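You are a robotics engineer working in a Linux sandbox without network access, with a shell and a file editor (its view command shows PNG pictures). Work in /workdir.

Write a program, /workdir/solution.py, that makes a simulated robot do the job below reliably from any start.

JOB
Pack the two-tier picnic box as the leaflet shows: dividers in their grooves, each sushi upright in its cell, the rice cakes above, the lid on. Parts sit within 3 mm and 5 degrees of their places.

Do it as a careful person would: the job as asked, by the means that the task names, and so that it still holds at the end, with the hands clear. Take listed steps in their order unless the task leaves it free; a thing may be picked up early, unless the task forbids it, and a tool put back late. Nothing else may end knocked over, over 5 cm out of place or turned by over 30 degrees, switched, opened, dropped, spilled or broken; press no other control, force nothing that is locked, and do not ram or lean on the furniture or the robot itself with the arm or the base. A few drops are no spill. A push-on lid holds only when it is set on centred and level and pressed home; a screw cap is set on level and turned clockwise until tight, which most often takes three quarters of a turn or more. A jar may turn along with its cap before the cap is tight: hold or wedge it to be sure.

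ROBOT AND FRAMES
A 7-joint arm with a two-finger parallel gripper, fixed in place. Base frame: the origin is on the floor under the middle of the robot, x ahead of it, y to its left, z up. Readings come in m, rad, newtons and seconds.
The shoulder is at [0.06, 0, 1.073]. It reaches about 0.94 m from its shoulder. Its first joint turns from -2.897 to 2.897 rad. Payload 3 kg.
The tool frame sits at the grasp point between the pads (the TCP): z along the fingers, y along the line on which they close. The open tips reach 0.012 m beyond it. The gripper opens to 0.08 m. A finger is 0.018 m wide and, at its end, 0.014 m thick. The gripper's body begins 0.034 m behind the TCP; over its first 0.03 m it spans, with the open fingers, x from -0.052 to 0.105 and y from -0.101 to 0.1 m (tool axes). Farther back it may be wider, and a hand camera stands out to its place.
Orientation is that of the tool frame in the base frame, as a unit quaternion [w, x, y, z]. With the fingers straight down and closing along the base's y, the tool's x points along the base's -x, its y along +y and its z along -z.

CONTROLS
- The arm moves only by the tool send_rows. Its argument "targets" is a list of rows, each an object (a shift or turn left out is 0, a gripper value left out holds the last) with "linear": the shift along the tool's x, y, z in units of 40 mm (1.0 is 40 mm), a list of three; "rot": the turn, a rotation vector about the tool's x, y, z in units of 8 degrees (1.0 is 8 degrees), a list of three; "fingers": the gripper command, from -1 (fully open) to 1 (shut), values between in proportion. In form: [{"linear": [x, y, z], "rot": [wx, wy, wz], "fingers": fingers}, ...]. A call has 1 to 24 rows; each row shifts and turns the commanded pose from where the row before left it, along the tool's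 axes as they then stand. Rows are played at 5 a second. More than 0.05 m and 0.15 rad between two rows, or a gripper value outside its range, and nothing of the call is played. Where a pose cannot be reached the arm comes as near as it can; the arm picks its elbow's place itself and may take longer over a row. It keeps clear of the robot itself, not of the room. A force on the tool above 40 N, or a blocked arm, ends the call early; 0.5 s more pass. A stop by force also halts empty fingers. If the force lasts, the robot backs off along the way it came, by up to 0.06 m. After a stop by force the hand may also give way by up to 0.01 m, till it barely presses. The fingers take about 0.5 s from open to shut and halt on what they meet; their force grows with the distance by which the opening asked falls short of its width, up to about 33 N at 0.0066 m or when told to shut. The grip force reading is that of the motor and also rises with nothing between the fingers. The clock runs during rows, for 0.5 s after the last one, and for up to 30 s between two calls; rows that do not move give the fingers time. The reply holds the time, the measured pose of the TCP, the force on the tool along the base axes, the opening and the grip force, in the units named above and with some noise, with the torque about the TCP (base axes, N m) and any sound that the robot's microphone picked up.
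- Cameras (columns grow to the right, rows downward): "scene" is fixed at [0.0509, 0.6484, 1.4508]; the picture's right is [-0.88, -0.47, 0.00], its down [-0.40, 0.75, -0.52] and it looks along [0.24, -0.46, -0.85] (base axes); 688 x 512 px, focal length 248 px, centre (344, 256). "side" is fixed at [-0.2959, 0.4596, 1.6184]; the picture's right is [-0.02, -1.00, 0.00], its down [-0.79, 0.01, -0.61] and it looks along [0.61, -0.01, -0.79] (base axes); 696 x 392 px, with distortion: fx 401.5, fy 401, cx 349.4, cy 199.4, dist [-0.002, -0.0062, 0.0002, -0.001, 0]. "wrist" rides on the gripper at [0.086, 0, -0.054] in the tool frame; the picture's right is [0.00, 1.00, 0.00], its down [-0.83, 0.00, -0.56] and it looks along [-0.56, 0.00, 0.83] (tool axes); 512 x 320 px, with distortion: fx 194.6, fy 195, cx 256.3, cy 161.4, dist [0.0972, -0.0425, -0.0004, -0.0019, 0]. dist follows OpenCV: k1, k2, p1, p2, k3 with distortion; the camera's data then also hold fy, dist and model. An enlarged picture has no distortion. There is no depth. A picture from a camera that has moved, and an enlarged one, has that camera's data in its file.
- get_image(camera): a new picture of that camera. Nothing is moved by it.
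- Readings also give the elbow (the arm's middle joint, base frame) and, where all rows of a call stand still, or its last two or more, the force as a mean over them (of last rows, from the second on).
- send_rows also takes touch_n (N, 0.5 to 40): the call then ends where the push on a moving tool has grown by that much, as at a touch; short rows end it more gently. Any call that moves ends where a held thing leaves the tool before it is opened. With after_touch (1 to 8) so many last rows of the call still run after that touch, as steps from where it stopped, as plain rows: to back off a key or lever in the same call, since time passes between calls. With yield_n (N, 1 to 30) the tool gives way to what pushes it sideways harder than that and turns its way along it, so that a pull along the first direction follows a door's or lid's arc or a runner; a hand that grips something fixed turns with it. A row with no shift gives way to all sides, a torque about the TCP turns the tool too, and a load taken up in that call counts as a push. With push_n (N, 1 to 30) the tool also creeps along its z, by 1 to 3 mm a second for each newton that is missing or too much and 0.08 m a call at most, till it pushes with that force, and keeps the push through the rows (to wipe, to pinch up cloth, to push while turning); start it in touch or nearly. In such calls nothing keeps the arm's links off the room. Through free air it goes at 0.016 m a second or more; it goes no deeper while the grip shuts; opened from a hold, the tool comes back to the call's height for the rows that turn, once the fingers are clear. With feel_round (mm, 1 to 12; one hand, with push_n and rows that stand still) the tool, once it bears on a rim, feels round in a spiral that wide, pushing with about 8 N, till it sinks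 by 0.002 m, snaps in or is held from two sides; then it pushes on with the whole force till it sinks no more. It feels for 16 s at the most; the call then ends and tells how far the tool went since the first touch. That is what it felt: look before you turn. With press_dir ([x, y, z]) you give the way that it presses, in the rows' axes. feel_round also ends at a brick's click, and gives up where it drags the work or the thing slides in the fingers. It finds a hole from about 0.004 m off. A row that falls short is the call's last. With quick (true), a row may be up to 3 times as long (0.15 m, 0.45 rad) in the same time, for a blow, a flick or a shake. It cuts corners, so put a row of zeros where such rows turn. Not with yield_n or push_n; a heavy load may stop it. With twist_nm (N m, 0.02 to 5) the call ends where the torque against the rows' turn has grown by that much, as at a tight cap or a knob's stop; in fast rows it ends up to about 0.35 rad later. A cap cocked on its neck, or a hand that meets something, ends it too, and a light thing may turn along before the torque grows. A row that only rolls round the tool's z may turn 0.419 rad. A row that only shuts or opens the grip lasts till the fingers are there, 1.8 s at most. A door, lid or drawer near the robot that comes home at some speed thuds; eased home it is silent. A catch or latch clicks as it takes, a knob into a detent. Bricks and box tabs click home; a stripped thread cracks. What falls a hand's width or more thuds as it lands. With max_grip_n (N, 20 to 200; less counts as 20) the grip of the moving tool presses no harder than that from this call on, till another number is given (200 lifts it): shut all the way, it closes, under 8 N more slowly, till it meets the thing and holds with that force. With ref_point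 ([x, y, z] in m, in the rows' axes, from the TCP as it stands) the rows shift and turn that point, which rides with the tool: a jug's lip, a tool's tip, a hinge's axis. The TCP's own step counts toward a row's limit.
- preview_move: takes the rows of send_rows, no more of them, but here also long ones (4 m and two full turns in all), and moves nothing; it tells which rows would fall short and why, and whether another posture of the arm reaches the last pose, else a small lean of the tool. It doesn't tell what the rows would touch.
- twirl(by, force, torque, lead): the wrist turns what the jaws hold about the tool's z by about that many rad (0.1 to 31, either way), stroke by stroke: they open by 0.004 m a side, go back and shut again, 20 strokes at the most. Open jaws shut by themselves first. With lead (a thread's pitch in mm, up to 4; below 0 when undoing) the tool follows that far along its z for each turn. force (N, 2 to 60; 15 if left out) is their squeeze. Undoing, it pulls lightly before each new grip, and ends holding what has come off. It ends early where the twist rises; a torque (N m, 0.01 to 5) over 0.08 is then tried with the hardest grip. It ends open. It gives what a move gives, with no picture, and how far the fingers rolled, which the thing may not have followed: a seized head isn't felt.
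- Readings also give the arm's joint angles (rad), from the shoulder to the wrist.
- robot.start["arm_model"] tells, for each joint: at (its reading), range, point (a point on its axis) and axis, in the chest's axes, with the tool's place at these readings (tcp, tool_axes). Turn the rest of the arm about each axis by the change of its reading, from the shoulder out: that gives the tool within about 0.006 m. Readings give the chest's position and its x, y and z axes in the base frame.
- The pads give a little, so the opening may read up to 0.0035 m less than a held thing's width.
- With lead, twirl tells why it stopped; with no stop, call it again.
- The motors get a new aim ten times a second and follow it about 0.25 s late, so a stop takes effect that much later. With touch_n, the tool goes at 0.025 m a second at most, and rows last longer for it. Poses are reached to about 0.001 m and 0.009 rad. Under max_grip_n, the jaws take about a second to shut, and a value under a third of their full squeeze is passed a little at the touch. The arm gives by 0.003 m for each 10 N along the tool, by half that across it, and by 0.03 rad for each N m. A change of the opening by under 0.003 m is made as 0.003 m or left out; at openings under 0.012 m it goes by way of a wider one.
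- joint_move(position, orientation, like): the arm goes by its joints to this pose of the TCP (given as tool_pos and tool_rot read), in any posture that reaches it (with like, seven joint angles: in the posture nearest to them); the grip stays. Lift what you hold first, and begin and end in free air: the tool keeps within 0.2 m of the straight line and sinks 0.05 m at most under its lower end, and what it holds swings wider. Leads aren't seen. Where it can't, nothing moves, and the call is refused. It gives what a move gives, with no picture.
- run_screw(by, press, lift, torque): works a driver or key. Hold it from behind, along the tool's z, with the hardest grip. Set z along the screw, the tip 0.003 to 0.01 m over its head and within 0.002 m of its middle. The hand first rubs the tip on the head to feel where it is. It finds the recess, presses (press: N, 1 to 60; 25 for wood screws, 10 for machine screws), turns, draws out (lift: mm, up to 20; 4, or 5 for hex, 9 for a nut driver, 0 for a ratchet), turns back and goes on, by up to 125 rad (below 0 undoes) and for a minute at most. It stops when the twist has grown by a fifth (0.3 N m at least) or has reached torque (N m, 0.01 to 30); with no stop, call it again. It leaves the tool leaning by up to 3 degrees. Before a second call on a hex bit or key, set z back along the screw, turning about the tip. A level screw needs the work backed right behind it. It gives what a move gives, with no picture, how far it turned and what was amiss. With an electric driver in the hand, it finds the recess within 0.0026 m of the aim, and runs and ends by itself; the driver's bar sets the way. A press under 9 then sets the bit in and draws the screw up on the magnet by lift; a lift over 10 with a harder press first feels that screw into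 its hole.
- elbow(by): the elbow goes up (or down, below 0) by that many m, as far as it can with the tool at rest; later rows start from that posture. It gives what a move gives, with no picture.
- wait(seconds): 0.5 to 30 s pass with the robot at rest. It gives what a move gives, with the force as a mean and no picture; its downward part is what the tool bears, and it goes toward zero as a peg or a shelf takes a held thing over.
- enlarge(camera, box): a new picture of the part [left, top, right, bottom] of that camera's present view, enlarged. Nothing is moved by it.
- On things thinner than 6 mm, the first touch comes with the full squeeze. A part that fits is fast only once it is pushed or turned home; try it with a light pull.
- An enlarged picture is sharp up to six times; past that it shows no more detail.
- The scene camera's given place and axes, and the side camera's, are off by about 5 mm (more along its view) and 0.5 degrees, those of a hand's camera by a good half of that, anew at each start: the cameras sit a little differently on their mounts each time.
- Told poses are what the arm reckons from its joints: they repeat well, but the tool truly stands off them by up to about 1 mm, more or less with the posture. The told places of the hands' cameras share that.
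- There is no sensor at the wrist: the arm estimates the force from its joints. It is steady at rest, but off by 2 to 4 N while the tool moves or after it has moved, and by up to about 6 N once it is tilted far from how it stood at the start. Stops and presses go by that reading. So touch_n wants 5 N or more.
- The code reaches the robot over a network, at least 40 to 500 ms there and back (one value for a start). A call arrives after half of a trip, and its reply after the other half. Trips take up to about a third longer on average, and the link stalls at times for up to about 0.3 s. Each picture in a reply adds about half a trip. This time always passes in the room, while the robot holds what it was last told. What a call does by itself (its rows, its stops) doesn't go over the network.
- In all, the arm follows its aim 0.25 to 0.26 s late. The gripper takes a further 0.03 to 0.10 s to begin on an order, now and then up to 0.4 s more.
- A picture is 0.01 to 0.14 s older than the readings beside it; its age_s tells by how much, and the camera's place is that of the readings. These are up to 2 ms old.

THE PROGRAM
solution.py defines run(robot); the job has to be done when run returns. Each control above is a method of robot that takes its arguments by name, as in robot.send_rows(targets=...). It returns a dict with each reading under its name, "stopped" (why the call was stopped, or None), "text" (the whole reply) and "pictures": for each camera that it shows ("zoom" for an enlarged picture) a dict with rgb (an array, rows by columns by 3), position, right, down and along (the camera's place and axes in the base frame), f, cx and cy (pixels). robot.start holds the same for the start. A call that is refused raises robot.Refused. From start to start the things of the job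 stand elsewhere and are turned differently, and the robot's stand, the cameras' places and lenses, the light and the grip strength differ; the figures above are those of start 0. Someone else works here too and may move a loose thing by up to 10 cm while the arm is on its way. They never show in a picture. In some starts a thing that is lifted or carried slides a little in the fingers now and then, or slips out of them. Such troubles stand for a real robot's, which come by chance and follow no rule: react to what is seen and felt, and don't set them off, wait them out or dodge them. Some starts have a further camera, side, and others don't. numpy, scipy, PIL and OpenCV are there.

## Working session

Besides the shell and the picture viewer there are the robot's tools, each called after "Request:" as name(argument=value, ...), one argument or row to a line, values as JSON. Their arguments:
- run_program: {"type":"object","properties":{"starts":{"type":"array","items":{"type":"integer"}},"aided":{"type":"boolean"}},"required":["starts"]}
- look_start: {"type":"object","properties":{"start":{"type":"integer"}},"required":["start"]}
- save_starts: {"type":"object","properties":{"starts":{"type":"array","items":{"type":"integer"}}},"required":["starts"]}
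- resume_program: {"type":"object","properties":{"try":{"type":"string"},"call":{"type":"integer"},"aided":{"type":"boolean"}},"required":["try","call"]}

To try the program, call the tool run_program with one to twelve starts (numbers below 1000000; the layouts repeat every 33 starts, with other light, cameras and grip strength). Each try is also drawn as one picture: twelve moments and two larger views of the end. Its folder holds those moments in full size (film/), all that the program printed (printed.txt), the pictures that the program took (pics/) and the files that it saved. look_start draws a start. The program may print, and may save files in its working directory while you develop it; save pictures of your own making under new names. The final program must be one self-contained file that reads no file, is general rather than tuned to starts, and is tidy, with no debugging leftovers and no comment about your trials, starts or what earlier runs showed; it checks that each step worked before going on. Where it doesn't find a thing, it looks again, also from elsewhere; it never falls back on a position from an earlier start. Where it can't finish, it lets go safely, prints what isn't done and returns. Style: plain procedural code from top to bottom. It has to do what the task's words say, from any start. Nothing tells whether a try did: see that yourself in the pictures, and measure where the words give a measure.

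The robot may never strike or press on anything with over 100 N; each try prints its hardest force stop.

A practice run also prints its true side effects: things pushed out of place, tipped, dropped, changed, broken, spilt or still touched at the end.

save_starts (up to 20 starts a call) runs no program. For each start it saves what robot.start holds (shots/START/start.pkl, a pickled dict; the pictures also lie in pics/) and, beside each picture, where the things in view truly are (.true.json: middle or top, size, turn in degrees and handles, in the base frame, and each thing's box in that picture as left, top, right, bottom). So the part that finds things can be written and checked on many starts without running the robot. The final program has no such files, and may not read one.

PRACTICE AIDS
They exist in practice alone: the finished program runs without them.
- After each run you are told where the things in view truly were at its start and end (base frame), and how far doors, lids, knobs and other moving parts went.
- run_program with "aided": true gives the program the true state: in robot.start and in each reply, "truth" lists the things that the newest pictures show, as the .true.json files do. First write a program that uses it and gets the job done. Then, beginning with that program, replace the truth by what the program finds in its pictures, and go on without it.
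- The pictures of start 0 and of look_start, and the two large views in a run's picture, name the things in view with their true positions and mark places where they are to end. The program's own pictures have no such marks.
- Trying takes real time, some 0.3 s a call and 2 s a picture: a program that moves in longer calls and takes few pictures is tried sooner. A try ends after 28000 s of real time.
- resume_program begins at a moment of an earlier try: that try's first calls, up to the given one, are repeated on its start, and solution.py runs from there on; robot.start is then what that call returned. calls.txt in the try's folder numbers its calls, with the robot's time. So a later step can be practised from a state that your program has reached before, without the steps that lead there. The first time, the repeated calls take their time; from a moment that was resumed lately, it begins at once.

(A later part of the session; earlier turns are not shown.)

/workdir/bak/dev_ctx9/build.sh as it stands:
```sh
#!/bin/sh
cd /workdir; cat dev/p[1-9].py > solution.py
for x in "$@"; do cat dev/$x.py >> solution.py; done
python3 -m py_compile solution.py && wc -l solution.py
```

Request:
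run_program(
  starts=[99,101,102,104,105,106,107,109,113,114,116,118],
  aided=true,
)

```text
start 99: the program ran to its end; ended at 141 s after 82 calls; force stops 0; side effects: none; picture: runs/044_start99/film.png
truly, at the start (base frame, m): lower tier middle [0.548, 0.477, 0.767], turned -45.0 degrees; upper tier middle [0.839, 0.324, 0.765], turned -132.0 degrees; picnic box lid middle [0.431, 0.695, 0.754], turned -51.0 degrees; long notched divider middle [0.463, 0.392, 0.756], turned -45.0 degrees; long notched divider middle [0.443, 0.372, 0.756], turned -45.0 degrees; short notched divider middle [0.423, 0.352, 0.756], turned -45.0 degrees; short notched divider middle [0.403, 0.332, 0.756], turned -45.0 degrees; plain divider middle [0.383, 0.312, 0.756], turned -45.0 degrees; salmon sushi middle [0.247, 0.744, 0.754], turned 139.0 degrees; salmon sushi middle [0.062, 0.641, 0.754], turned 1.0 degrees; tuna sushi middle [0.163, 0.491, 0.754], turned -77.0 degrees; tuna sushi middle [0.217, 0.459, 0.754], turned -59.0 degrees; egg sushi middle [0.224, 0.537, 0.764], turned -61.0 degrees; egg sushi middle [0.284, 0.557, 0.764], turned 5.0 degrees; cucumber roll middle [0.238, 0.817, 0.753], turned -75.0 degrees; cucumber roll middle [0.121, 0.552, 0.753], turned -130.0 degrees
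truly, at the end (base frame, m): lower tier middle [0.532, 0.47, 0.767], turned -37.0 degrees; upper tier middle [0.839, 0.324, 0.765], turned -132.0 degrees; picnic box lid middle [0.431, 0.695, 0.754], turned -51.0 degrees; long notched divider middle [0.463, 0.392, 0.756], turned -45.0 degrees; long notched divider middle [0.548, 0.49, 0.762], turned -37.0 degrees; short notched divider middle [0.423, 0.352, 0.756], turned -45.0 degrees; short notched divider middle [0.403, 0.332, 0.756], turned -45.0 degrees; plain divider middle [0.383, 0.312, 0.756], turned -45.0 degrees; salmon sushi middle [0.247, 0.744, 0.754], turned 139.0 degrees; salmon sushi middle [0.062, 0.641, 0.754], turned 1.0 degrees; tuna sushi middle [0.163, 0.491, 0.754], turned -77.0 degrees; tuna sushi middle [0.217, 0.459, 0.754], turned -59.0 degrees; egg sushi middle [0.224, 0.537, 0.764], turned -61.0 degrees; egg sushi middle [0.284, 0.557, 0.764], turned 5.0 degrees; cucumber roll middle [0.238, 0.817, 0.753], turned -75.0 degrees; cucumber roll middle [0.121, 0.552, 0.753], turned -130.0 degrees
Stopped: the lower tier cannot be brought within reach. Not done: long, short, short, tuna, tuna, salmon, salmon, plum, cucumber, cucumber, egg, egg, upper, plain, pink, pink, green, green, lid.

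start 101: the program ran to its end; ended at 1935 s after 1253 calls; force stops 0; side effects: none; picture: runs/044_start101/film.png
truly, at the start (base frame, m): lower tier middle [0.664, 0.496, 0.767], turned -46.0 degrees; upper tier middle [0.866, 0.295, 0.765], turned 41.0 degrees; picnic box lid middle [0.469, 0.657, 0.754], turned -33.0 degrees; long notched divider middle [0.569, 0.356, 0.756], turned -45.0 degrees; long notched divider middle [0.549, 0.337, 0.756], turned -45.0 degrees; short notched divider middle [0.529, 0.317, 0.756], turned -45.0 degrees; short notched divider middle [0.509, 0.297, 0.756], turned -45.0 degrees; plain divider middle [0.489, 0.277, 0.756], turned -45.0 degrees; salmon sushi middle [0.221, 0.541, 0.758], turned 75.0 degrees; salmon sushi middle [0.432, 0.474, 0.764], turned -161.0 degrees; tuna sushi middle [0.175, 0.617, 0.754], turned 145.0 degrees; tuna sushi middle [0.635, 0.351, 0.756], turned 79.0 degrees; egg sushi middle [0.321, 0.398, 0.754], turned -116.0 degrees; egg sushi middle [0.399, 0.413, 0.764], turned 165.0 degrees; cucumber roll middle [0.234, 0.76, 0.753], turned -53.0 degrees; cucumber roll middle [0.345, 0.515, 0.763], turned -36.0 degrees
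truly, at the end (base frame, m): lower tier middle [0.643, 0.482, 0.767], turned -38.0 degrees; upper tier middle [0.644, 0.481, 0.814], turned 142.0 degrees; picnic box lid middle [0.644, 0.482, 0.85], turned -38.0 degrees; long notched divider middle [0.627, 0.461, 0.762], turned -38.0 degrees; long notched divider middle [0.658, 0.502, 0.762], turned -38.0 degrees; short notched divider middle [0.666, 0.463, 0.762], turned 52.0 degrees; short notched divider middle [0.619, 0.5, 0.762], turned 52.0 degrees; plain divider middle [0.644, 0.481, 0.809], turned 52.0 degrees; salmon sushi middle [0.627, 0.559, 0.764], turned -88.0 degrees; salmon sushi middle [0.658, 0.404, 0.764], turned -63.0 degrees; tuna sushi middle [0.562, 0.478, 0.764], turned 164.0 degrees; tuna sushi middle [0.723, 0.486, 0.764], turned 60.0 degrees; egg sushi middle [0.674, 0.523, 0.764], turned -119.0 degrees; egg sushi middle [0.609, 0.442, 0.764], turned -126.0 degrees; cucumber roll middle [0.689, 0.444, 0.763], turned -96.0 degrees; cucumber roll middle [0.596, 0.518, 0.763], turned -84.0 degrees
Trying again: the long piece is not where it was.
Trying again: the long piece is not where it was.
Trying again: the long piece is not where it was.
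Trying again: the long piece is not where it was.
Trying again: the long piece is not where it was.
Trying again: the long piece is not where it was.
Trying again: the long piece is not where it was.
Trying again: the long piece is not where it was.
Trying again: the long piece is not where it was.
Trying again: the long piece is not where it was.
Trying again: the long piece is not where it was.
Trying again: the long piece is not where it was.
Trying again: the long piece is not where it was.
Trying again: the long piece is not where it was.
Trying again: the long piece is not where it was.
Trying again: the long piece is not where it was.
Trying again: the long piece is not where it was.
Trying again: the long piece is not where it was.
Trying again: the long piece is not where it was.
Trying again: the long piece is not where it was.
Trying again: the short piece is not where it was.
Trying again: the short piece is not where it was.
Trying again: the short piece is not where it was.
Trying again: the short piece is not where it was.
Trying again: the short piece is not where it was.
Trying again: the short piece is not where it was.
Trying again: the short piece is not where it was.
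Trying again: the short piece is not where it was.
Trying again: the short piece is not where it was.
Trying again: the short piece is not where it was.
Trying again: the short piece is not where it was.
Trying again: the tuna piece does not go into its place.
Trying again: the salmon piece is not where it was.
Trying again: the salmon piece does not sit right.
Trying again: the plain piece is not where it was.
Trying again: the plain piece is not where it was.
Trying again: the green piece does not sit right.
Trying again: the green piece is not in the fingers.
Trying again: the fingers meet something beside the green piece.
Trying again: the green piece does not sit right.
Trying again: the green piece is not in the fingers.
Trying again: the green piece does not sit right.

start 102: the program ran to its end; ended at 1078 s after 680 calls; force stops 0; side effects: none; picture: runs/044_start102/film.png
truly, at the start (base frame, m): lower tier middle [0.644, 0.361, 0.767], turned -150.0 degrees; upper tier middle [0.863, 0.152, 0.765], turned 71.0 degrees; picnic box lid middle [0.453, 0.594, 0.754], turned -43.0 degrees; long notched divider middle [0.498, 0.286, 0.756], turned -45.0 degrees; long notched divider middle [0.478, 0.266, 0.756], turned -45.0 degrees; short notched divider middle [0.458, 0.246, 0.756], turned -45.0 degrees; short notched divider middle [0.438, 0.226, 0.756], turned -45.0 degrees; plain divider middle [0.419, 0.206, 0.756], turned -45.0 degrees; salmon sushi middle [0.225, 0.448, 0.764], turned 69.0 degrees; salmon sushi middle [0.143, 0.431, 0.754], turned -42.0 degrees; tuna sushi middle [0.276, 0.664, 0.754], turned 76.0 degrees; tuna sushi middle [0.344, 0.392, 0.764], turned 136.0 degrees; egg sushi middle [0.109, 0.521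, 0.754], turned 50.0 degrees; egg sushi middle [0.305, 0.304, 0.754], turned -118.0 degrees; cucumber roll middle [0.173, 0.588, 0.753], turned -148.0 degrees; cucumber roll middle [0.195, 0.364, 0.753], turned 92.0 degrees
truly, at the end (base frame, m): lower tier middle [0.642, 0.361, 0.767], turned -150.0 degrees; upper tier middle [0.641, 0.362, 0.814], turned 30.0 degrees; picnic box lid middle [0.64, 0.361, 0.85], turned -150.0 degrees; long notched divider middle [0.655, 0.339, 0.762], turned 30.0 degrees; long notched divider middle [0.629, 0.384, 0.762], turned 30.0 degrees; short notched divider middle [0.668, 0.377, 0.762], turned 120.0 degrees; short notched divider middle [0.616, 0.347, 0.762], turned 120.0 degrees; plain divider middle [0.641, 0.362, 0.809], turned 120.0 degrees; salmon sushi middle [0.72, 0.345, 0.764], turned 42.0 degrees; salmon sushi middle [0.565, 0.376, 0.764], turned -81.0 degrees; tuna sushi middle [0.668, 0.436, 0.764], turned 153.0 degrees; tuna sushi middle [0.615, 0.285, 0.764], turned 6.0 degrees; egg sushi middle [0.668, 0.316, 0.764], turned 55.0 degrees; egg sushi middle [0.616, 0.406, 0.764], turned 152.0 degrees; cucumber roll middle [0.694, 0.391, 0.763], turned 166.0 degrees; cucumber roll middle [0.59, 0.331, 0.763], turned 78.0 degrees

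start 104: the program ran to its end; ended at 1063 s after 724 calls; force stops 0; side effects: none; picture: runs/044_start104/film.png
truly, at the start (base frame, m): lower tier middle [0.568, 0.377, 0.767], turned -140.0 degrees; upper tier middle [0.835, 0.193, 0.765], turned 69.0 degrees; picnic box lid middle [0.364, 0.567, 0.754], turned -41.0 degrees; long notched divider middle [0.427, 0.286, 0.756], turned -45.0 degrees; long notched divider middle [0.407, 0.266, 0.756], turned -45.0 degrees; short notched divider middle [0.388, 0.246, 0.756], turned -45.0 degrees; short notched divider middle [0.368, 0.226, 0.756], turned -45.0 degrees; plain divider middle [0.348, 0.206, 0.756], turned -45.0 degrees; salmon sushi middle [0.068, 0.699, 0.754], turned -22.0 degrees; salmon sushi middle [0.233, 0.361, 0.764], turned 120.0 degrees; tuna sushi middle [0.23, 0.462, 0.764], turned -79.0 degrees; tuna sushi middle [0.49, 0.487, 0.756], turned -41.0 degrees; egg sushi middle [0.145, 0.381, 0.754], turned -106.0 degrees; egg sushi middle [0.038, 0.637, 0.754], turned 148.0 degrees; cucumber roll middle [0.161, 0.501, 0.763], turned 163.0 degrees; cucumber roll middle [0.12, 0.454, 0.763], turned -83.0 degrees
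truly, at the end (base frame, m): lower tier middle [0.569, 0.378, 0.767], turned -140.0 degrees; upper tier middle [0.569, 0.378, 0.814], turned 40.0 degrees; picnic box lid middle [0.57, 0.378, 0.85], turned -140.0 degrees; long notched divider middle [0.553, 0.398, 0.762], turned -140.0 degrees; long notched divider middle [0.586, 0.358, 0.762], turned -140.0 degrees; short notched divider middle [0.547, 0.358, 0.762], turned -50.0 degrees; short notched divider middle [0.593, 0.397, 0.762], turned -50.0 degrees; plain divider middle [0.569, 0.379, 0.809], turned -50.0 degrees; salmon sushi middle [0.489, 0.378, 0.764], turned -93.0 degrees; salmon sushi middle [0.648, 0.376, 0.764], turned 121.0 degrees; tuna sushi middle [0.582, 0.455, 0.764], turned 150.0 degrees; tuna sushi middle [0.557, 0.298, 0.764], turned -112.0 degrees; egg sushi middle [0.602, 0.338, 0.764], turned 154.0 degrees; egg sushi middle [0.536, 0.417, 0.764], turned 145.0 degrees; cucumber roll middle [0.524, 0.34, 0.763], turned 124.0 degrees; cucumber roll middle [0.614, 0.416, 0.763], turned -94.0 degrees

start 105: the program ran to its end; ended at 887 s after 533 calls; force stops 0; side effects: none; picture: runs/044_start105/film.png
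truly, at the start (base frame, m): lower tier middle [0.643, 0.528, 0.767], turned 42.0 degrees; upper tier middle [0.778, 0.361, 0.765], turned -137.0 degrees; picnic box lid middle [0.456, 0.679, 0.754], turned -46.0 degrees; long notched divider middle [0.533, 0.392, 0.756], turned -45.0 degrees; long notched divider middle [0.513, 0.372, 0.756], turned -45.0 degrees; short notched divider middle [0.494, 0.352, 0.756], turned -45.0 degrees; short notched divider middle [0.474, 0.332, 0.756], turned -45.0 degrees; plain divider middle [0.454, 0.313, 0.756], turned -45.0 degrees; salmon sushi middle [0.286, 0.64, 0.764], turned -163.0 degrees; salmon sushi middle [0.199, 0.534, 0.754], turned 75.0 degrees; tuna sushi middle [0.349, 0.562, 0.764], turned -109.0 degrees; tuna sushi middle [0.402, 0.465, 0.764], turned 0.0 degrees; egg sushi middle [0.134, 0.652, 0.754], turned 31.0 degrees; egg sushi middle [0.369, 0.812, 0.754], turned -77.0 degrees; cucumber roll middle [0.357, 0.405, 0.759], turned 14.0 degrees; cucumber roll middle [0.253, 0.795, 0.753], turned 109.0 degrees
truly, at the end (base frame, m): lower tier middle [0.625, 0.51, 0.767], turned 32.0 degrees; upper tier middle [0.778, 0.361, 0.765], turned -137.0 degrees; picnic box lid middle [0.456, 0.679, 0.754], turned -46.0 degrees; long notched divider middle [0.611, 0.532, 0.762], turned 32.0 degrees; long notched divider middle [0.639, 0.488, 0.762], turned 32.0 degrees; short notched divider middle [0.6, 0.493, 0.762], turned -58.0 degrees; short notched divider middle [0.651, 0.526, 0.762], turned 122.0 degrees; plain divider middle [0.454, 0.313, 0.756], turned -45.0 degrees; salmon sushi middle [0.546, 0.521, 0.764], turned -178.0 degrees; salmon sushi middle [0.704, 0.497, 0.764], turned 44.0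 degrees; tuna sushi middle [0.602, 0.433, 0.764], turned -52.0 degrees; tuna sushi middle [0.649, 0.586, 0.764], turned -92.0 degrees; egg sushi middle [0.134, 0.652, 0.754], turned 31.0 degrees; egg sushi middle [0.369, 0.812, 0.754], turned -77.0 degrees; cucumber roll middle [0.676, 0.541, 0.763], turned -160.0 degrees; cucumber roll middle [0.575, 0.478, 0.763], turned 77.0 degrees
Trying again: the plum piece is not where it was.
Trying again: the plum piece is not where it was.
Trying again: the egg piece is not where it was.
Stopped: the egg piece is not to be found. Not done: egg, egg, upper, plain, pink, pink, green, green, lid.

start 106: the program ran to its end; ended at 1093 s after 705 calls; force stops 0; side effects: none; picture: runs/044_start106/film.png
truly, at the start (base frame, m): lower tier middle [0.654, 0.442, 0.767], turned -45.0 degrees; upper tier middle [0.82, 0.311, 0.765], turned -136.0 degrees; picnic box lid middle [0.484, 0.636, 0.754], turned -36.0 degrees; long notched divider middle [0.569, 0.356, 0.756], turned -45.0 degrees; long notched divider middle [0.549, 0.336, 0.756], turned -45.0 degrees; short notched divider middle [0.529, 0.317, 0.756], turned -45.0 degrees; short notched divider middle [0.509, 0.297, 0.756], turned -45.0 degrees; plain divider middle [0.489, 0.277, 0.756], turned -45.0 degrees; salmon sushi middle [0.385, 0.34, 0.754], turned 30.0 degrees; salmon sushi middle [0.45, 0.44, 0.764], turned 137.0 degrees; tuna sushi middle [0.334, 0.576, 0.764], turned -54.0 degrees; tuna sushi middle [0.26, 0.462, 0.754], turned -111.0 degrees; egg sushi middle [0.282, 0.624, 0.764], turned 103.0 degrees; egg sushi middle [0.225, 0.647, 0.754], turned -136.0 degrees; cucumber roll middle [0.377, 0.762, 0.753],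 turned -94.0 degrees; cucumber roll middle [0.304, 0.746, 0.753], turned 0.0 degrees
truly, at the end (base frame, m): lower tier middle [0.654, 0.442, 0.767], turned -45.0 degrees; upper tier middle [0.654, 0.443, 0.814], turned -45.0 degrees; picnic box lid middle [0.654, 0.443, 0.85], turned -45.0 degrees; long notched divider middle [0.636, 0.423, 0.762], turned -45.0 degrees; long notched divider middle [0.672, 0.461, 0.762], turned -45.0 degrees; short notched divider middle [0.675, 0.42, 0.762], turned 45.0 degrees; short notched divider middle [0.633, 0.463, 0.762], turned 45.0 degrees; plain divider middle [0.654, 0.443, 0.809], turned 45.0 degrees; salmon sushi middle [0.648, 0.521, 0.764], turned 109.0 degrees; salmon sushi middle [0.66, 0.362, 0.764], turned -107.0 degrees; tuna sushi middle [0.733, 0.435, 0.764], turned -79.0 degrees; tuna sushi middle [0.576, 0.449, 0.764], turned -109.0 degrees; egg sushi middle [0.69, 0.479, 0.764], turned 118.0 degrees; egg sushi middle [0.616, 0.404, 0.764], turned 163.0 degrees; cucumber roll middle [0.696, 0.4, 0.763], turned -159.0 degrees; cucumber roll middle [0.61, 0.485, 0.763], turned -73.0 degrees

start 107: the program ran to its end; ended at 1019 s after 705 calls; force stops 0; side effects: none; picture: runs/044_start107/film.png
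truly, at the start (base frame, m): lower tier middle [0.69, 0.406, 0.767], turned -45.0 degrees; upper tier middle [0.908, 0.24, 0.765], turned 147.0 degrees; picnic box lid middle [0.569, 0.59, 0.754], turned 48.0 degrees; long notched divider middle [0.604, 0.321, 0.756], turned -45.0 degrees; long notched divider middle [0.584, 0.301, 0.756], turned -45.0 degrees; short notched divider middle [0.564, 0.281, 0.756], turned -45.0 degrees; short notched divider middle [0.545, 0.262, 0.756], turned -45.0 degrees; plain divider middle [0.525, 0.242, 0.756], turned -45.0 degrees; salmon sushi middle [0.514, 0.751, 0.754], turned 93.0 degrees; salmon sushi middle [0.386, 0.557, 0.764], turned -159.0 degrees; tuna sushi middle [0.215, 0.583, 0.754], turned 6.0 degrees; tuna sushi middle [0.482, 0.377, 0.764], turned 49.0 degrees; egg sushi middle [0.514, 0.423, 0.764], turned -165.0 degrees; egg sushi middle [0.413, 0.414, 0.764], turned 25.0 degrees; cucumber roll middle [0.399, 0.327, 0.753], turned 61.0 degrees; cucumber roll middle [0.302, 0.571, 0.763], turned -76.0 degrees
truly, at the end (base frame, m): lower tier middle [0.691, 0.407, 0.767], turned -45.0 degrees; upper tier middle [0.693, 0.407, 0.814], turned 135.0 degrees; picnic box lid middle [0.693, 0.408, 0.85], turned -45.0 degrees; long notched divider middle [0.673, 0.389, 0.762], turned -45.0 degrees; long notched divider middle [0.71, 0.426, 0.762], turned -45.0 degrees; short notched divider middle [0.713, 0.386, 0.762], turned 45.0 degrees; short notched divider middle [0.67, 0.429, 0.762], turned 45.0 degrees; plain divider middle [0.693, 0.407, 0.809], turned 45.0 degrees; salmon sushi middle [0.698, 0.327, 0.764], turned 121.0 degrees; salmon sushi middle [0.686, 0.486, 0.764], turned -92.0 degrees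; tuna sushi middle [0.771, 0.403, 0.764], turned -50.0 degrees; tuna sushi middle [0.613, 0.413, 0.764], turned 112.0 degrees; egg sushi middle [0.655, 0.37, 0.764], turned -102.0 degrees; egg sushi middle [0.729, 0.444, 0.764], turned -84.0 degrees; cucumber roll middle [0.649, 0.449, 0.763], turned 51.0 degrees; cucumber roll middle [0.735, 0.366, 0.763], turned -113.0 degrees

start 109: the program ran to its end; ended at 1234 s after 671 calls; force stops 0; side effects: none; picture: runs/044_start109/film.png
truly, at the start (base frame, m): lower tier middle [0.587, 0.386, 0.767], turned 134.0 degrees; upper tier middle [0.805, 0.201, 0.765], turned -53.0 degrees; picnic box lid middle [0.417, 0.559, 0.754], turned -47.0 degrees; long notched divider middle [0.498, 0.286, 0.756], turned -45.0 degrees; long notched divider middle [0.478, 0.266, 0.756], turned -45.0 degrees; short notched divider middle [0.458, 0.246, 0.756], turned -45.0 degrees; short notched divider middle [0.438, 0.226, 0.756], turned -45.0 degrees; plain divider middle [0.419, 0.206, 0.756], turned -45.0 degrees; salmon sushi middle [0.385, 0.344, 0.764], turned 50.0 degrees; salmon sushi middle [0.318, 0.686, 0.754], turned 109.0 degrees; tuna sushi middle [0.327, 0.281, 0.754], turned 166.0 degrees; tuna sushi middle [0.072, 0.541, 0.754], turned 116.0 degrees; egg sushi middle [0.379, 0.421, 0.764], turned -59.0 degrees; egg sushi middle [0.161, 0.42, 0.754], turned -110.0 degrees; cucumber roll middle [0.153, 0.571, 0.753], turned 2.0 degrees; cucumber roll middle [0.254, 0.433, 0.763], turned -44.0 degrees
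truly, at the end (base frame, m): lower tier middle [0.587, 0.386, 0.767], turned 134.0 degrees; upper tier middle [0.588, 0.386, 0.814], turned -46.0 degrees; picnic box lid middle [0.589, 0.385, 0.85], turned -46.0 degrees; long notched divider middle [0.568, 0.369, 0.762], turned -46.0 degrees; long notched divider middle [0.606, 0.405, 0.762], turned -47.0 degrees; short notched divider middle [0.608, 0.365, 0.762], turned 44.0 degrees; short notched divider middle [0.567, 0.409, 0.762], turned 44.0 degrees; plain divider middle [0.588, 0.386, 0.809], turned 44.0 degrees; salmon sushi middle [0.583, 0.465, 0.764], turned -41.0 degrees; salmon sushi middle [0.591, 0.307, 0.764], turned -49.0 degrees; tuna sushi middle [0.509, 0.394, 0.764], turned -112.0 degrees; tuna sushi middle [0.666, 0.379, 0.764], turned 58.0 degrees; egg sushi middle [0.549, 0.35, 0.764], turned 131.0 degrees; egg sushi middle [0.625, 0.421, 0.764], turned -97.0 degrees; cucumber roll middle [0.628, 0.343, 0.763], turned -49.0 degrees; cucumber roll middle [0.546, 0.43, 0.763], turned -114.0 degrees

start 113: the program ran to its end; ended at 1036 s after 700 calls; force stops 0; side effects: none; picture: runs/044_start113/film.png
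truly, at the start (base frame, m): lower tier middle [0.664, 0.482, 0.767], turned -62.0 degrees; upper tier middle [0.883, 0.285, 0.765], turned 130.0 degrees; picnic box lid middle [0.422, 0.748, 0.754], turned -49.0 degrees; long notched divider middle [0.533, 0.392, 0.756], turned -45.0 degrees; long notched divider middle [0.513, 0.372, 0.756], turned -45.0 degrees; short notched divider middle [0.494, 0.352, 0.756], turned -45.0 degrees; short notched divider middle [0.474, 0.332, 0.756], turned -45.0 degrees; plain divider middle [0.454, 0.313, 0.756], turned -45.0 degrees; salmon sushi middle [0.147, 0.63, 0.754], turned -137.0 degrees; salmon sushi middle [0.302, 0.603, 0.764], turned -63.0 degrees; tuna sushi middle [0.332, 0.39, 0.754], turned -40.0 degrees; tuna sushi middle [0.237, 0.464, 0.754], turned -104.0 degrees; egg sushi middle [0.436, 0.481, 0.764], turned -70.0 degrees; egg sushi middle [0.541, 0.624, 0.754], turned -19.0 degrees; cucumber roll middle [0.17, 0.698, 0.753], turned 1.0 degrees; cucumber roll middle [0.449, 0.566, 0.753], turned 133.0 degrees
truly, at the end (base frame, m): lower tier middle [0.641, 0.458, 0.767], turned -62.0 degrees; upper tier middle [0.642, 0.458, 0.814], turned 118.0 degrees; picnic box lid middle [0.643, 0.458, 0.85], turned -62.0 degrees; long notched divider middle [0.618, 0.445, 0.762], turned -62.0 degrees; long notched divider middle [0.664, 0.47, 0.762], turned -62.0 degrees; short notched divider middle [0.655, 0.432, 0.762], turned 28.0 degrees; short notched divider middle [0.627, 0.485, 0.762], turned 28.0 degrees; plain divider middle [0.642, 0.457, 0.809], turned 28.0 degrees; salmon sushi middle [0.66, 0.535, 0.764], turned 101.0 degrees; salmon sushi middle [0.624, 0.379, 0.764], turned 8.0 degrees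; tuna sushi middle [0.567, 0.486, 0.764], turned -78.0 degrees; tuna sushi middle [0.714, 0.431, 0.764], turned 139.0 degrees; egg sushi middle [0.688, 0.482, 0.764], turned -20.0 degrees; egg sushi middle [0.596, 0.433, 0.764], turned -56.0 degrees; cucumber roll middle [0.67, 0.405, 0.763], turned -44.0 degrees; cucumber roll middle [0.614, 0.511, 0.763], turned -173.0 degrees

start 114: the program ran to its end; ended at 998 s after 710 calls; force stops 0; side effects: none; picture: runs/044_start114/film.png
truly, at the start (base frame, m): lower tier middle [0.69, 0.336, 0.767], turned -45.0 degrees; upper tier middle [0.913, 0.162, 0.765], turned -39.0 degrees; picnic box lid middle [0.539, 0.541, 0.754], turned -138.0 degrees; long notched divider middle [0.605, 0.249, 0.756], turned -45.0 degrees; long notched divider middle [0.584, 0.23, 0.756], turned -45.0 degrees; short notched divider middle [0.564, 0.211, 0.756], turned -45.0 degrees; short notched divider middle [0.545, 0.191, 0.756], turned -45.0 degrees; plain divider middle [0.525, 0.171, 0.756], turned -45.0 degrees; salmon sushi middle [0.443, 0.414, 0.764], turned -172.0 degrees; salmon sushi middle [0.335, 0.589, 0.754], turned 105.0 degrees; tuna sushi middle [0.446, 0.328, 0.764], turned 122.0 degrees; tuna sushi middle [0.62, 0.111, 0.754], turned -43.0 degrees; egg sushi middle [0.262, 0.508, 0.758], turned 6.0 degrees; egg sushi middle [0.335, 0.423, 0.764], turned -62.0 degrees; cucumber roll middle [0.452, 0.643, 0.753], turned -103.0 degrees; cucumber roll middle [0.431, 0.256, 0.758], turned -124.0 degrees
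truly, at the end (base frame, m): lower tier middle [0.69, 0.336, 0.767], turned -45.0 degrees; upper tier middle [0.691, 0.335, 0.814], turned -45.0 degrees; picnic box lid middle [0.692, 0.335, 0.85], turned 134.0 degrees; long notched divider middle [0.672, 0.317, 0.762], turned -45.0 degrees; long notched divider middle [0.709, 0.354, 0.762], turned -45.0 degrees; short notched divider middle [0.712, 0.314, 0.762], turned 45.0 degrees; short notched divider middle [0.67, 0.357, 0.762], turned 45.0 degrees; plain divider middle [0.692, 0.335, 0.809], turned 45.0 degrees; salmon sushi middle [0.685, 0.415, 0.764], turned 107.0 degrees; salmon sushi middle [0.695, 0.255, 0.764], turned 172.0 degrees; tuna sushi middle [0.61, 0.341, 0.764], turned 161.0 degrees; tuna sushi middle [0.768, 0.33, 0.764], turned 18.0 degrees; egg sushi middle [0.652, 0.298, 0.764], turned -23.0 degrees; egg sushi middle [0.728, 0.372, 0.764], turned 172.0 degrees; cucumber roll middle [0.733, 0.293, 0.763], turned -135.0 degrees; cucumber roll middle [0.649, 0.378, 0.763], turned -121.0 degrees
Trying again: the tuna piece is not where it was.
Trying again: the tuna piece is not where it was.

start 116: the program ran to its end; ended at 1121 s after 675 calls; force stops 0; side effects: none; picture: runs/044_start116/film.png
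truly, at the start (base frame, m): lower tier middle [0.775, -0.15, 0.767], turned -90.0 degrees; upper tier middle [0.799, -0.414, 0.765], turned -86.0 degrees; picnic box lid middle [0.79, 0.1, 0.754], turned -92.0 degrees; long notched divider middle [0.654, -0.15, 0.756], turned -90.0 degrees; long notched divider middle [0.626, -0.15, 0.756], turned -90.0 degrees; short notched divider middle [0.598, -0.15, 0.756], turned -90.0 degrees; short notched divider middle [0.57, -0.15, 0.756], turned -90.0 degrees; plain divider middle [0.542, -0.15, 0.756], turned -90.0 degrees; salmon sushi middle [0.513, 0.035, 0.754], turned -62.0 degrees; salmon sushi middle [0.496, 0.157, 0.754], turned 139.0 degrees; tuna sushi middle [0.662, 0.158, 0.764], turned -77.0 degrees; tuna sushi middle [0.607, -0.018, 0.764], turned -57.0 degrees; egg sushi middle [0.894, 0.242, 0.754], turned 112.0 degrees; egg sushi middle [0.591, 0.24, 0.764], turned 41.0 degrees; cucumber roll middle [0.578, 0.319, 0.753], turned -106.0 degrees; cucumber roll middle [0.694, 0.301, 0.753], turned -85.0 degrees
truly, at the end (base frame, m): lower tier middle [0.773, -0.149, 0.767], turned -90.0 degrees; upper tier middle [0.772, -0.149, 0.814], turned -90.0 degrees; picnic box lid middle [0.772, -0.149, 0.85], turned -90.0 degrees; long notched divider middle [0.747, -0.15, 0.762], turned -90.0 degrees; long notched divider middle [0.799, -0.15, 0.762], turned -90.0 degrees; short notched divider middle [0.773, -0.18, 0.762], turned 0.0 degrees; short notched divider middle [0.774, -0.119, 0.762], turned 0.0 degrees; plain divider middle [0.773, -0.149, 0.809], turned 0.0 degrees; salmon sushi middle [0.824, -0.089, 0.764], turned 4.0 degrees; salmon sushi middle [0.72, -0.21, 0.764], turned -168.0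 degrees; tuna sushi middle [0.824, -0.211, 0.764], turned -104.0 degrees; tuna sushi middle [0.722, -0.09, 0.764], turned -47.0 degrees; egg sushi middle [0.72, -0.15, 0.764], turned -42.0 degrees; egg sushi middle [0.823, -0.15, 0.764], turned -86.0 degrees; cucumber roll middle [0.773, -0.089, 0.763], turned -145.0 degrees; cucumber roll middle [0.771, -0.209, 0.763], turned -131.0 degrees

start 118: the program ran to its end; ended at 319 s after 189 calls; force stops 0; side effects: none; picture: runs/044_start118/film.png
truly, at the start (base frame, m): lower tier middle [0.619, 0.521, 0.767], turned 136.0 degrees; upper tier middle [0.801, 0.329, 0.765], turned 47.0 degrees; picnic box lid middle [0.439, 0.719, 0.754], turned -126.0 degrees; long notched divider middle [0.533, 0.392, 0.756], turned -45.0 degrees; long notched divider middle [0.513, 0.372, 0.756], turned -45.0 degrees; short notched divider middle [0.494, 0.352, 0.756], turned -45.0 degrees; short notched divider middle [0.474, 0.332, 0.756], turned -45.0 degrees; plain divider middle [0.454, 0.312, 0.756], turned -45.0 degrees; salmon sushi middle [0.387, 0.385, 0.758], turned 40.0 degrees; salmon sushi middle [0.199, 0.532, 0.754], turned -134.0 degrees; tuna sushi middle [0.319, 0.401, 0.754], turned -34.0 degrees; tuna sushi middle [0.372, 0.55, 0.764], turned 145.0 degrees; egg sushi middle [0.147, 0.576, 0.754], turned 107.0 degrees; egg sushi middle [0.301, 0.497, 0.764], turned -109.0 degrees; cucumber roll middle [0.392, 0.461, 0.763], turned -47.0 degrees; cucumber roll middle [0.139, 0.656, 0.753], turned 177.0 degrees
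truly, at the end (base frame, m): lower tier middle [0.591, 0.51, 0.767], turned 135.0 degrees; upper tier middle [0.801, 0.329, 0.765], turned 47.0 degrees; picnic box lid middle [0.439, 0.719, 0.754], turned -126.0 degrees; long notched divider middle [0.573, 0.492, 0.762], turned -45.0 degrees; long notched divider middle [0.61, 0.529, 0.762], turned -45.0 degrees; short notched divider middle [0.498, 0.357, 0.754], turned -54.0 degrees; short notched divider middle [0.57, 0.532, 0.762], turned -135.0 degrees; plain divider middle [0.454, 0.312, 0.756], turned -45.0 degrees; salmon sushi middle [0.387, 0.385, 0.758], turned 40.0 degrees; salmon sushi middle [0.199, 0.532, 0.754], turned -134.0 degrees; tuna sushi middle [0.319, 0.401, 0.754], turned -34.0 degrees; tuna sushi middle [0.372, 0.55, 0.764], turned 145.0 degrees; egg sushi middle [0.147, 0.576, 0.754], turned 107.0 degrees; egg sushi middle [0.301, 0.497, 0.764], turned -109.0 degrees; cucumber roll middle [0.392, 0.461, 0.763], turned -47.0 degrees; cucumber roll middle [0.139, 0.656, 0.753], turned 177.0 degrees
Trying again: the short piece is not in the fingers.
Trying again: the handle of the lid is out of reach.
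Trying again: the short piece cannot be set down as it is held.
Trying again: the short piece cannot be set down as it is held.
Trying again: the short piece cannot be set down as it is held.
Trying again: the short piece cannot be set down as it is held.
Trying again: the short piece cannot be set down as it is held.
Trying again: the short piece cannot be set down as it is held.
Trying again: the short piece cannot be set down as it is held.
Trying again: the short piece cannot be set down as it is held.
Trying again: the short piece cannot be set down as it is held.
Trying again: the short piece cannot be set down as it is held.
Trying again: the short piece cannot be set down as it is held.
Trying again: the short piece cannot be set down as it is held.
Trying again: the short piece cannot be set down as it is held.
Trying again: the short piece cannot be set down as it is held.
Trying again: the short piece cannot be set down as it is held.
Trying again: the short piece cannot be set down as it is held.
Trying again: the short piece cannot be set down as it is held.
Trying again: the short piece cannot be set down as it is held.
Trying again: the short piece cannot be set down as it is held.
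Stopped: no headway is made. Not done: short, tuna, tuna, salmon, salmon, plum, cucumber, cucumber, egg, egg, upper, plain, pink, pink, green, green, lid.
```

```bash
cd /workdir; ls; wc -l dev/p*.py; ls runs 2>/dev/null | tail -20; cat dev/lg.sh; cat dev/build.sh
```

```text
__pycache__
bak
dev
pics
runs
shots
solution.py
start0
tmp
   210 dev/p1.py
   272 dev/p2.py
   187 dev/p3.py
   152 dev/p4.py
   246 dev/p5.py
   303 dev/p6.py
   203 dev/p6b.py
   820 dev/p7.py
  2393 total
042_start67
042_start72
042_start81
042_start84
043_start1
043_start13
043_start4
043_start9
044_start101
044_start102
044_start104
044_start105
044_start106
044_start107
044_start109
044_start113
044_start114
044_start116
044_start118
044_start99
#!/bin/sh
# lg.sh RUN PATTERN BEFORE AFTER [NTH]
sed 's/the force on the tool changed by as much as was asked; the commanded pose now lies on the r//; s/the commanded pose is now the measured one//; s/stopped in row/row/' /workdir/runs/$1/log.txt | grep -v -E "advance TROUBLE|pack TROUBLE|POSTURE|restage TROUBLE|pick TROUBLE the .* not in the|drop_held TROUBLE|left the tool|unmoved ->" > /tmp/lg.txt
n=$(grep -n -E "$2" /tmp/lg.txt | sed -n ${5:-1}p | cut -d: -f1)
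sed -n "$((n-$3)),$((n+$4))p" /tmp/lg.txt | sed 's/^\[ *\([0-9]*\)\.[0-9] /[\1 /; s/ ([0-9.]*s)$//; s/   */ /g' | cut -c1-140
#!/bin/sh
cd /workdir; cat dev/p[1-9]*.py > solution.py
for x in "$@"; do cat dev/$x.py >> solution.py; done
python3 -m py_compile solution.py && wc -l solution.py
```

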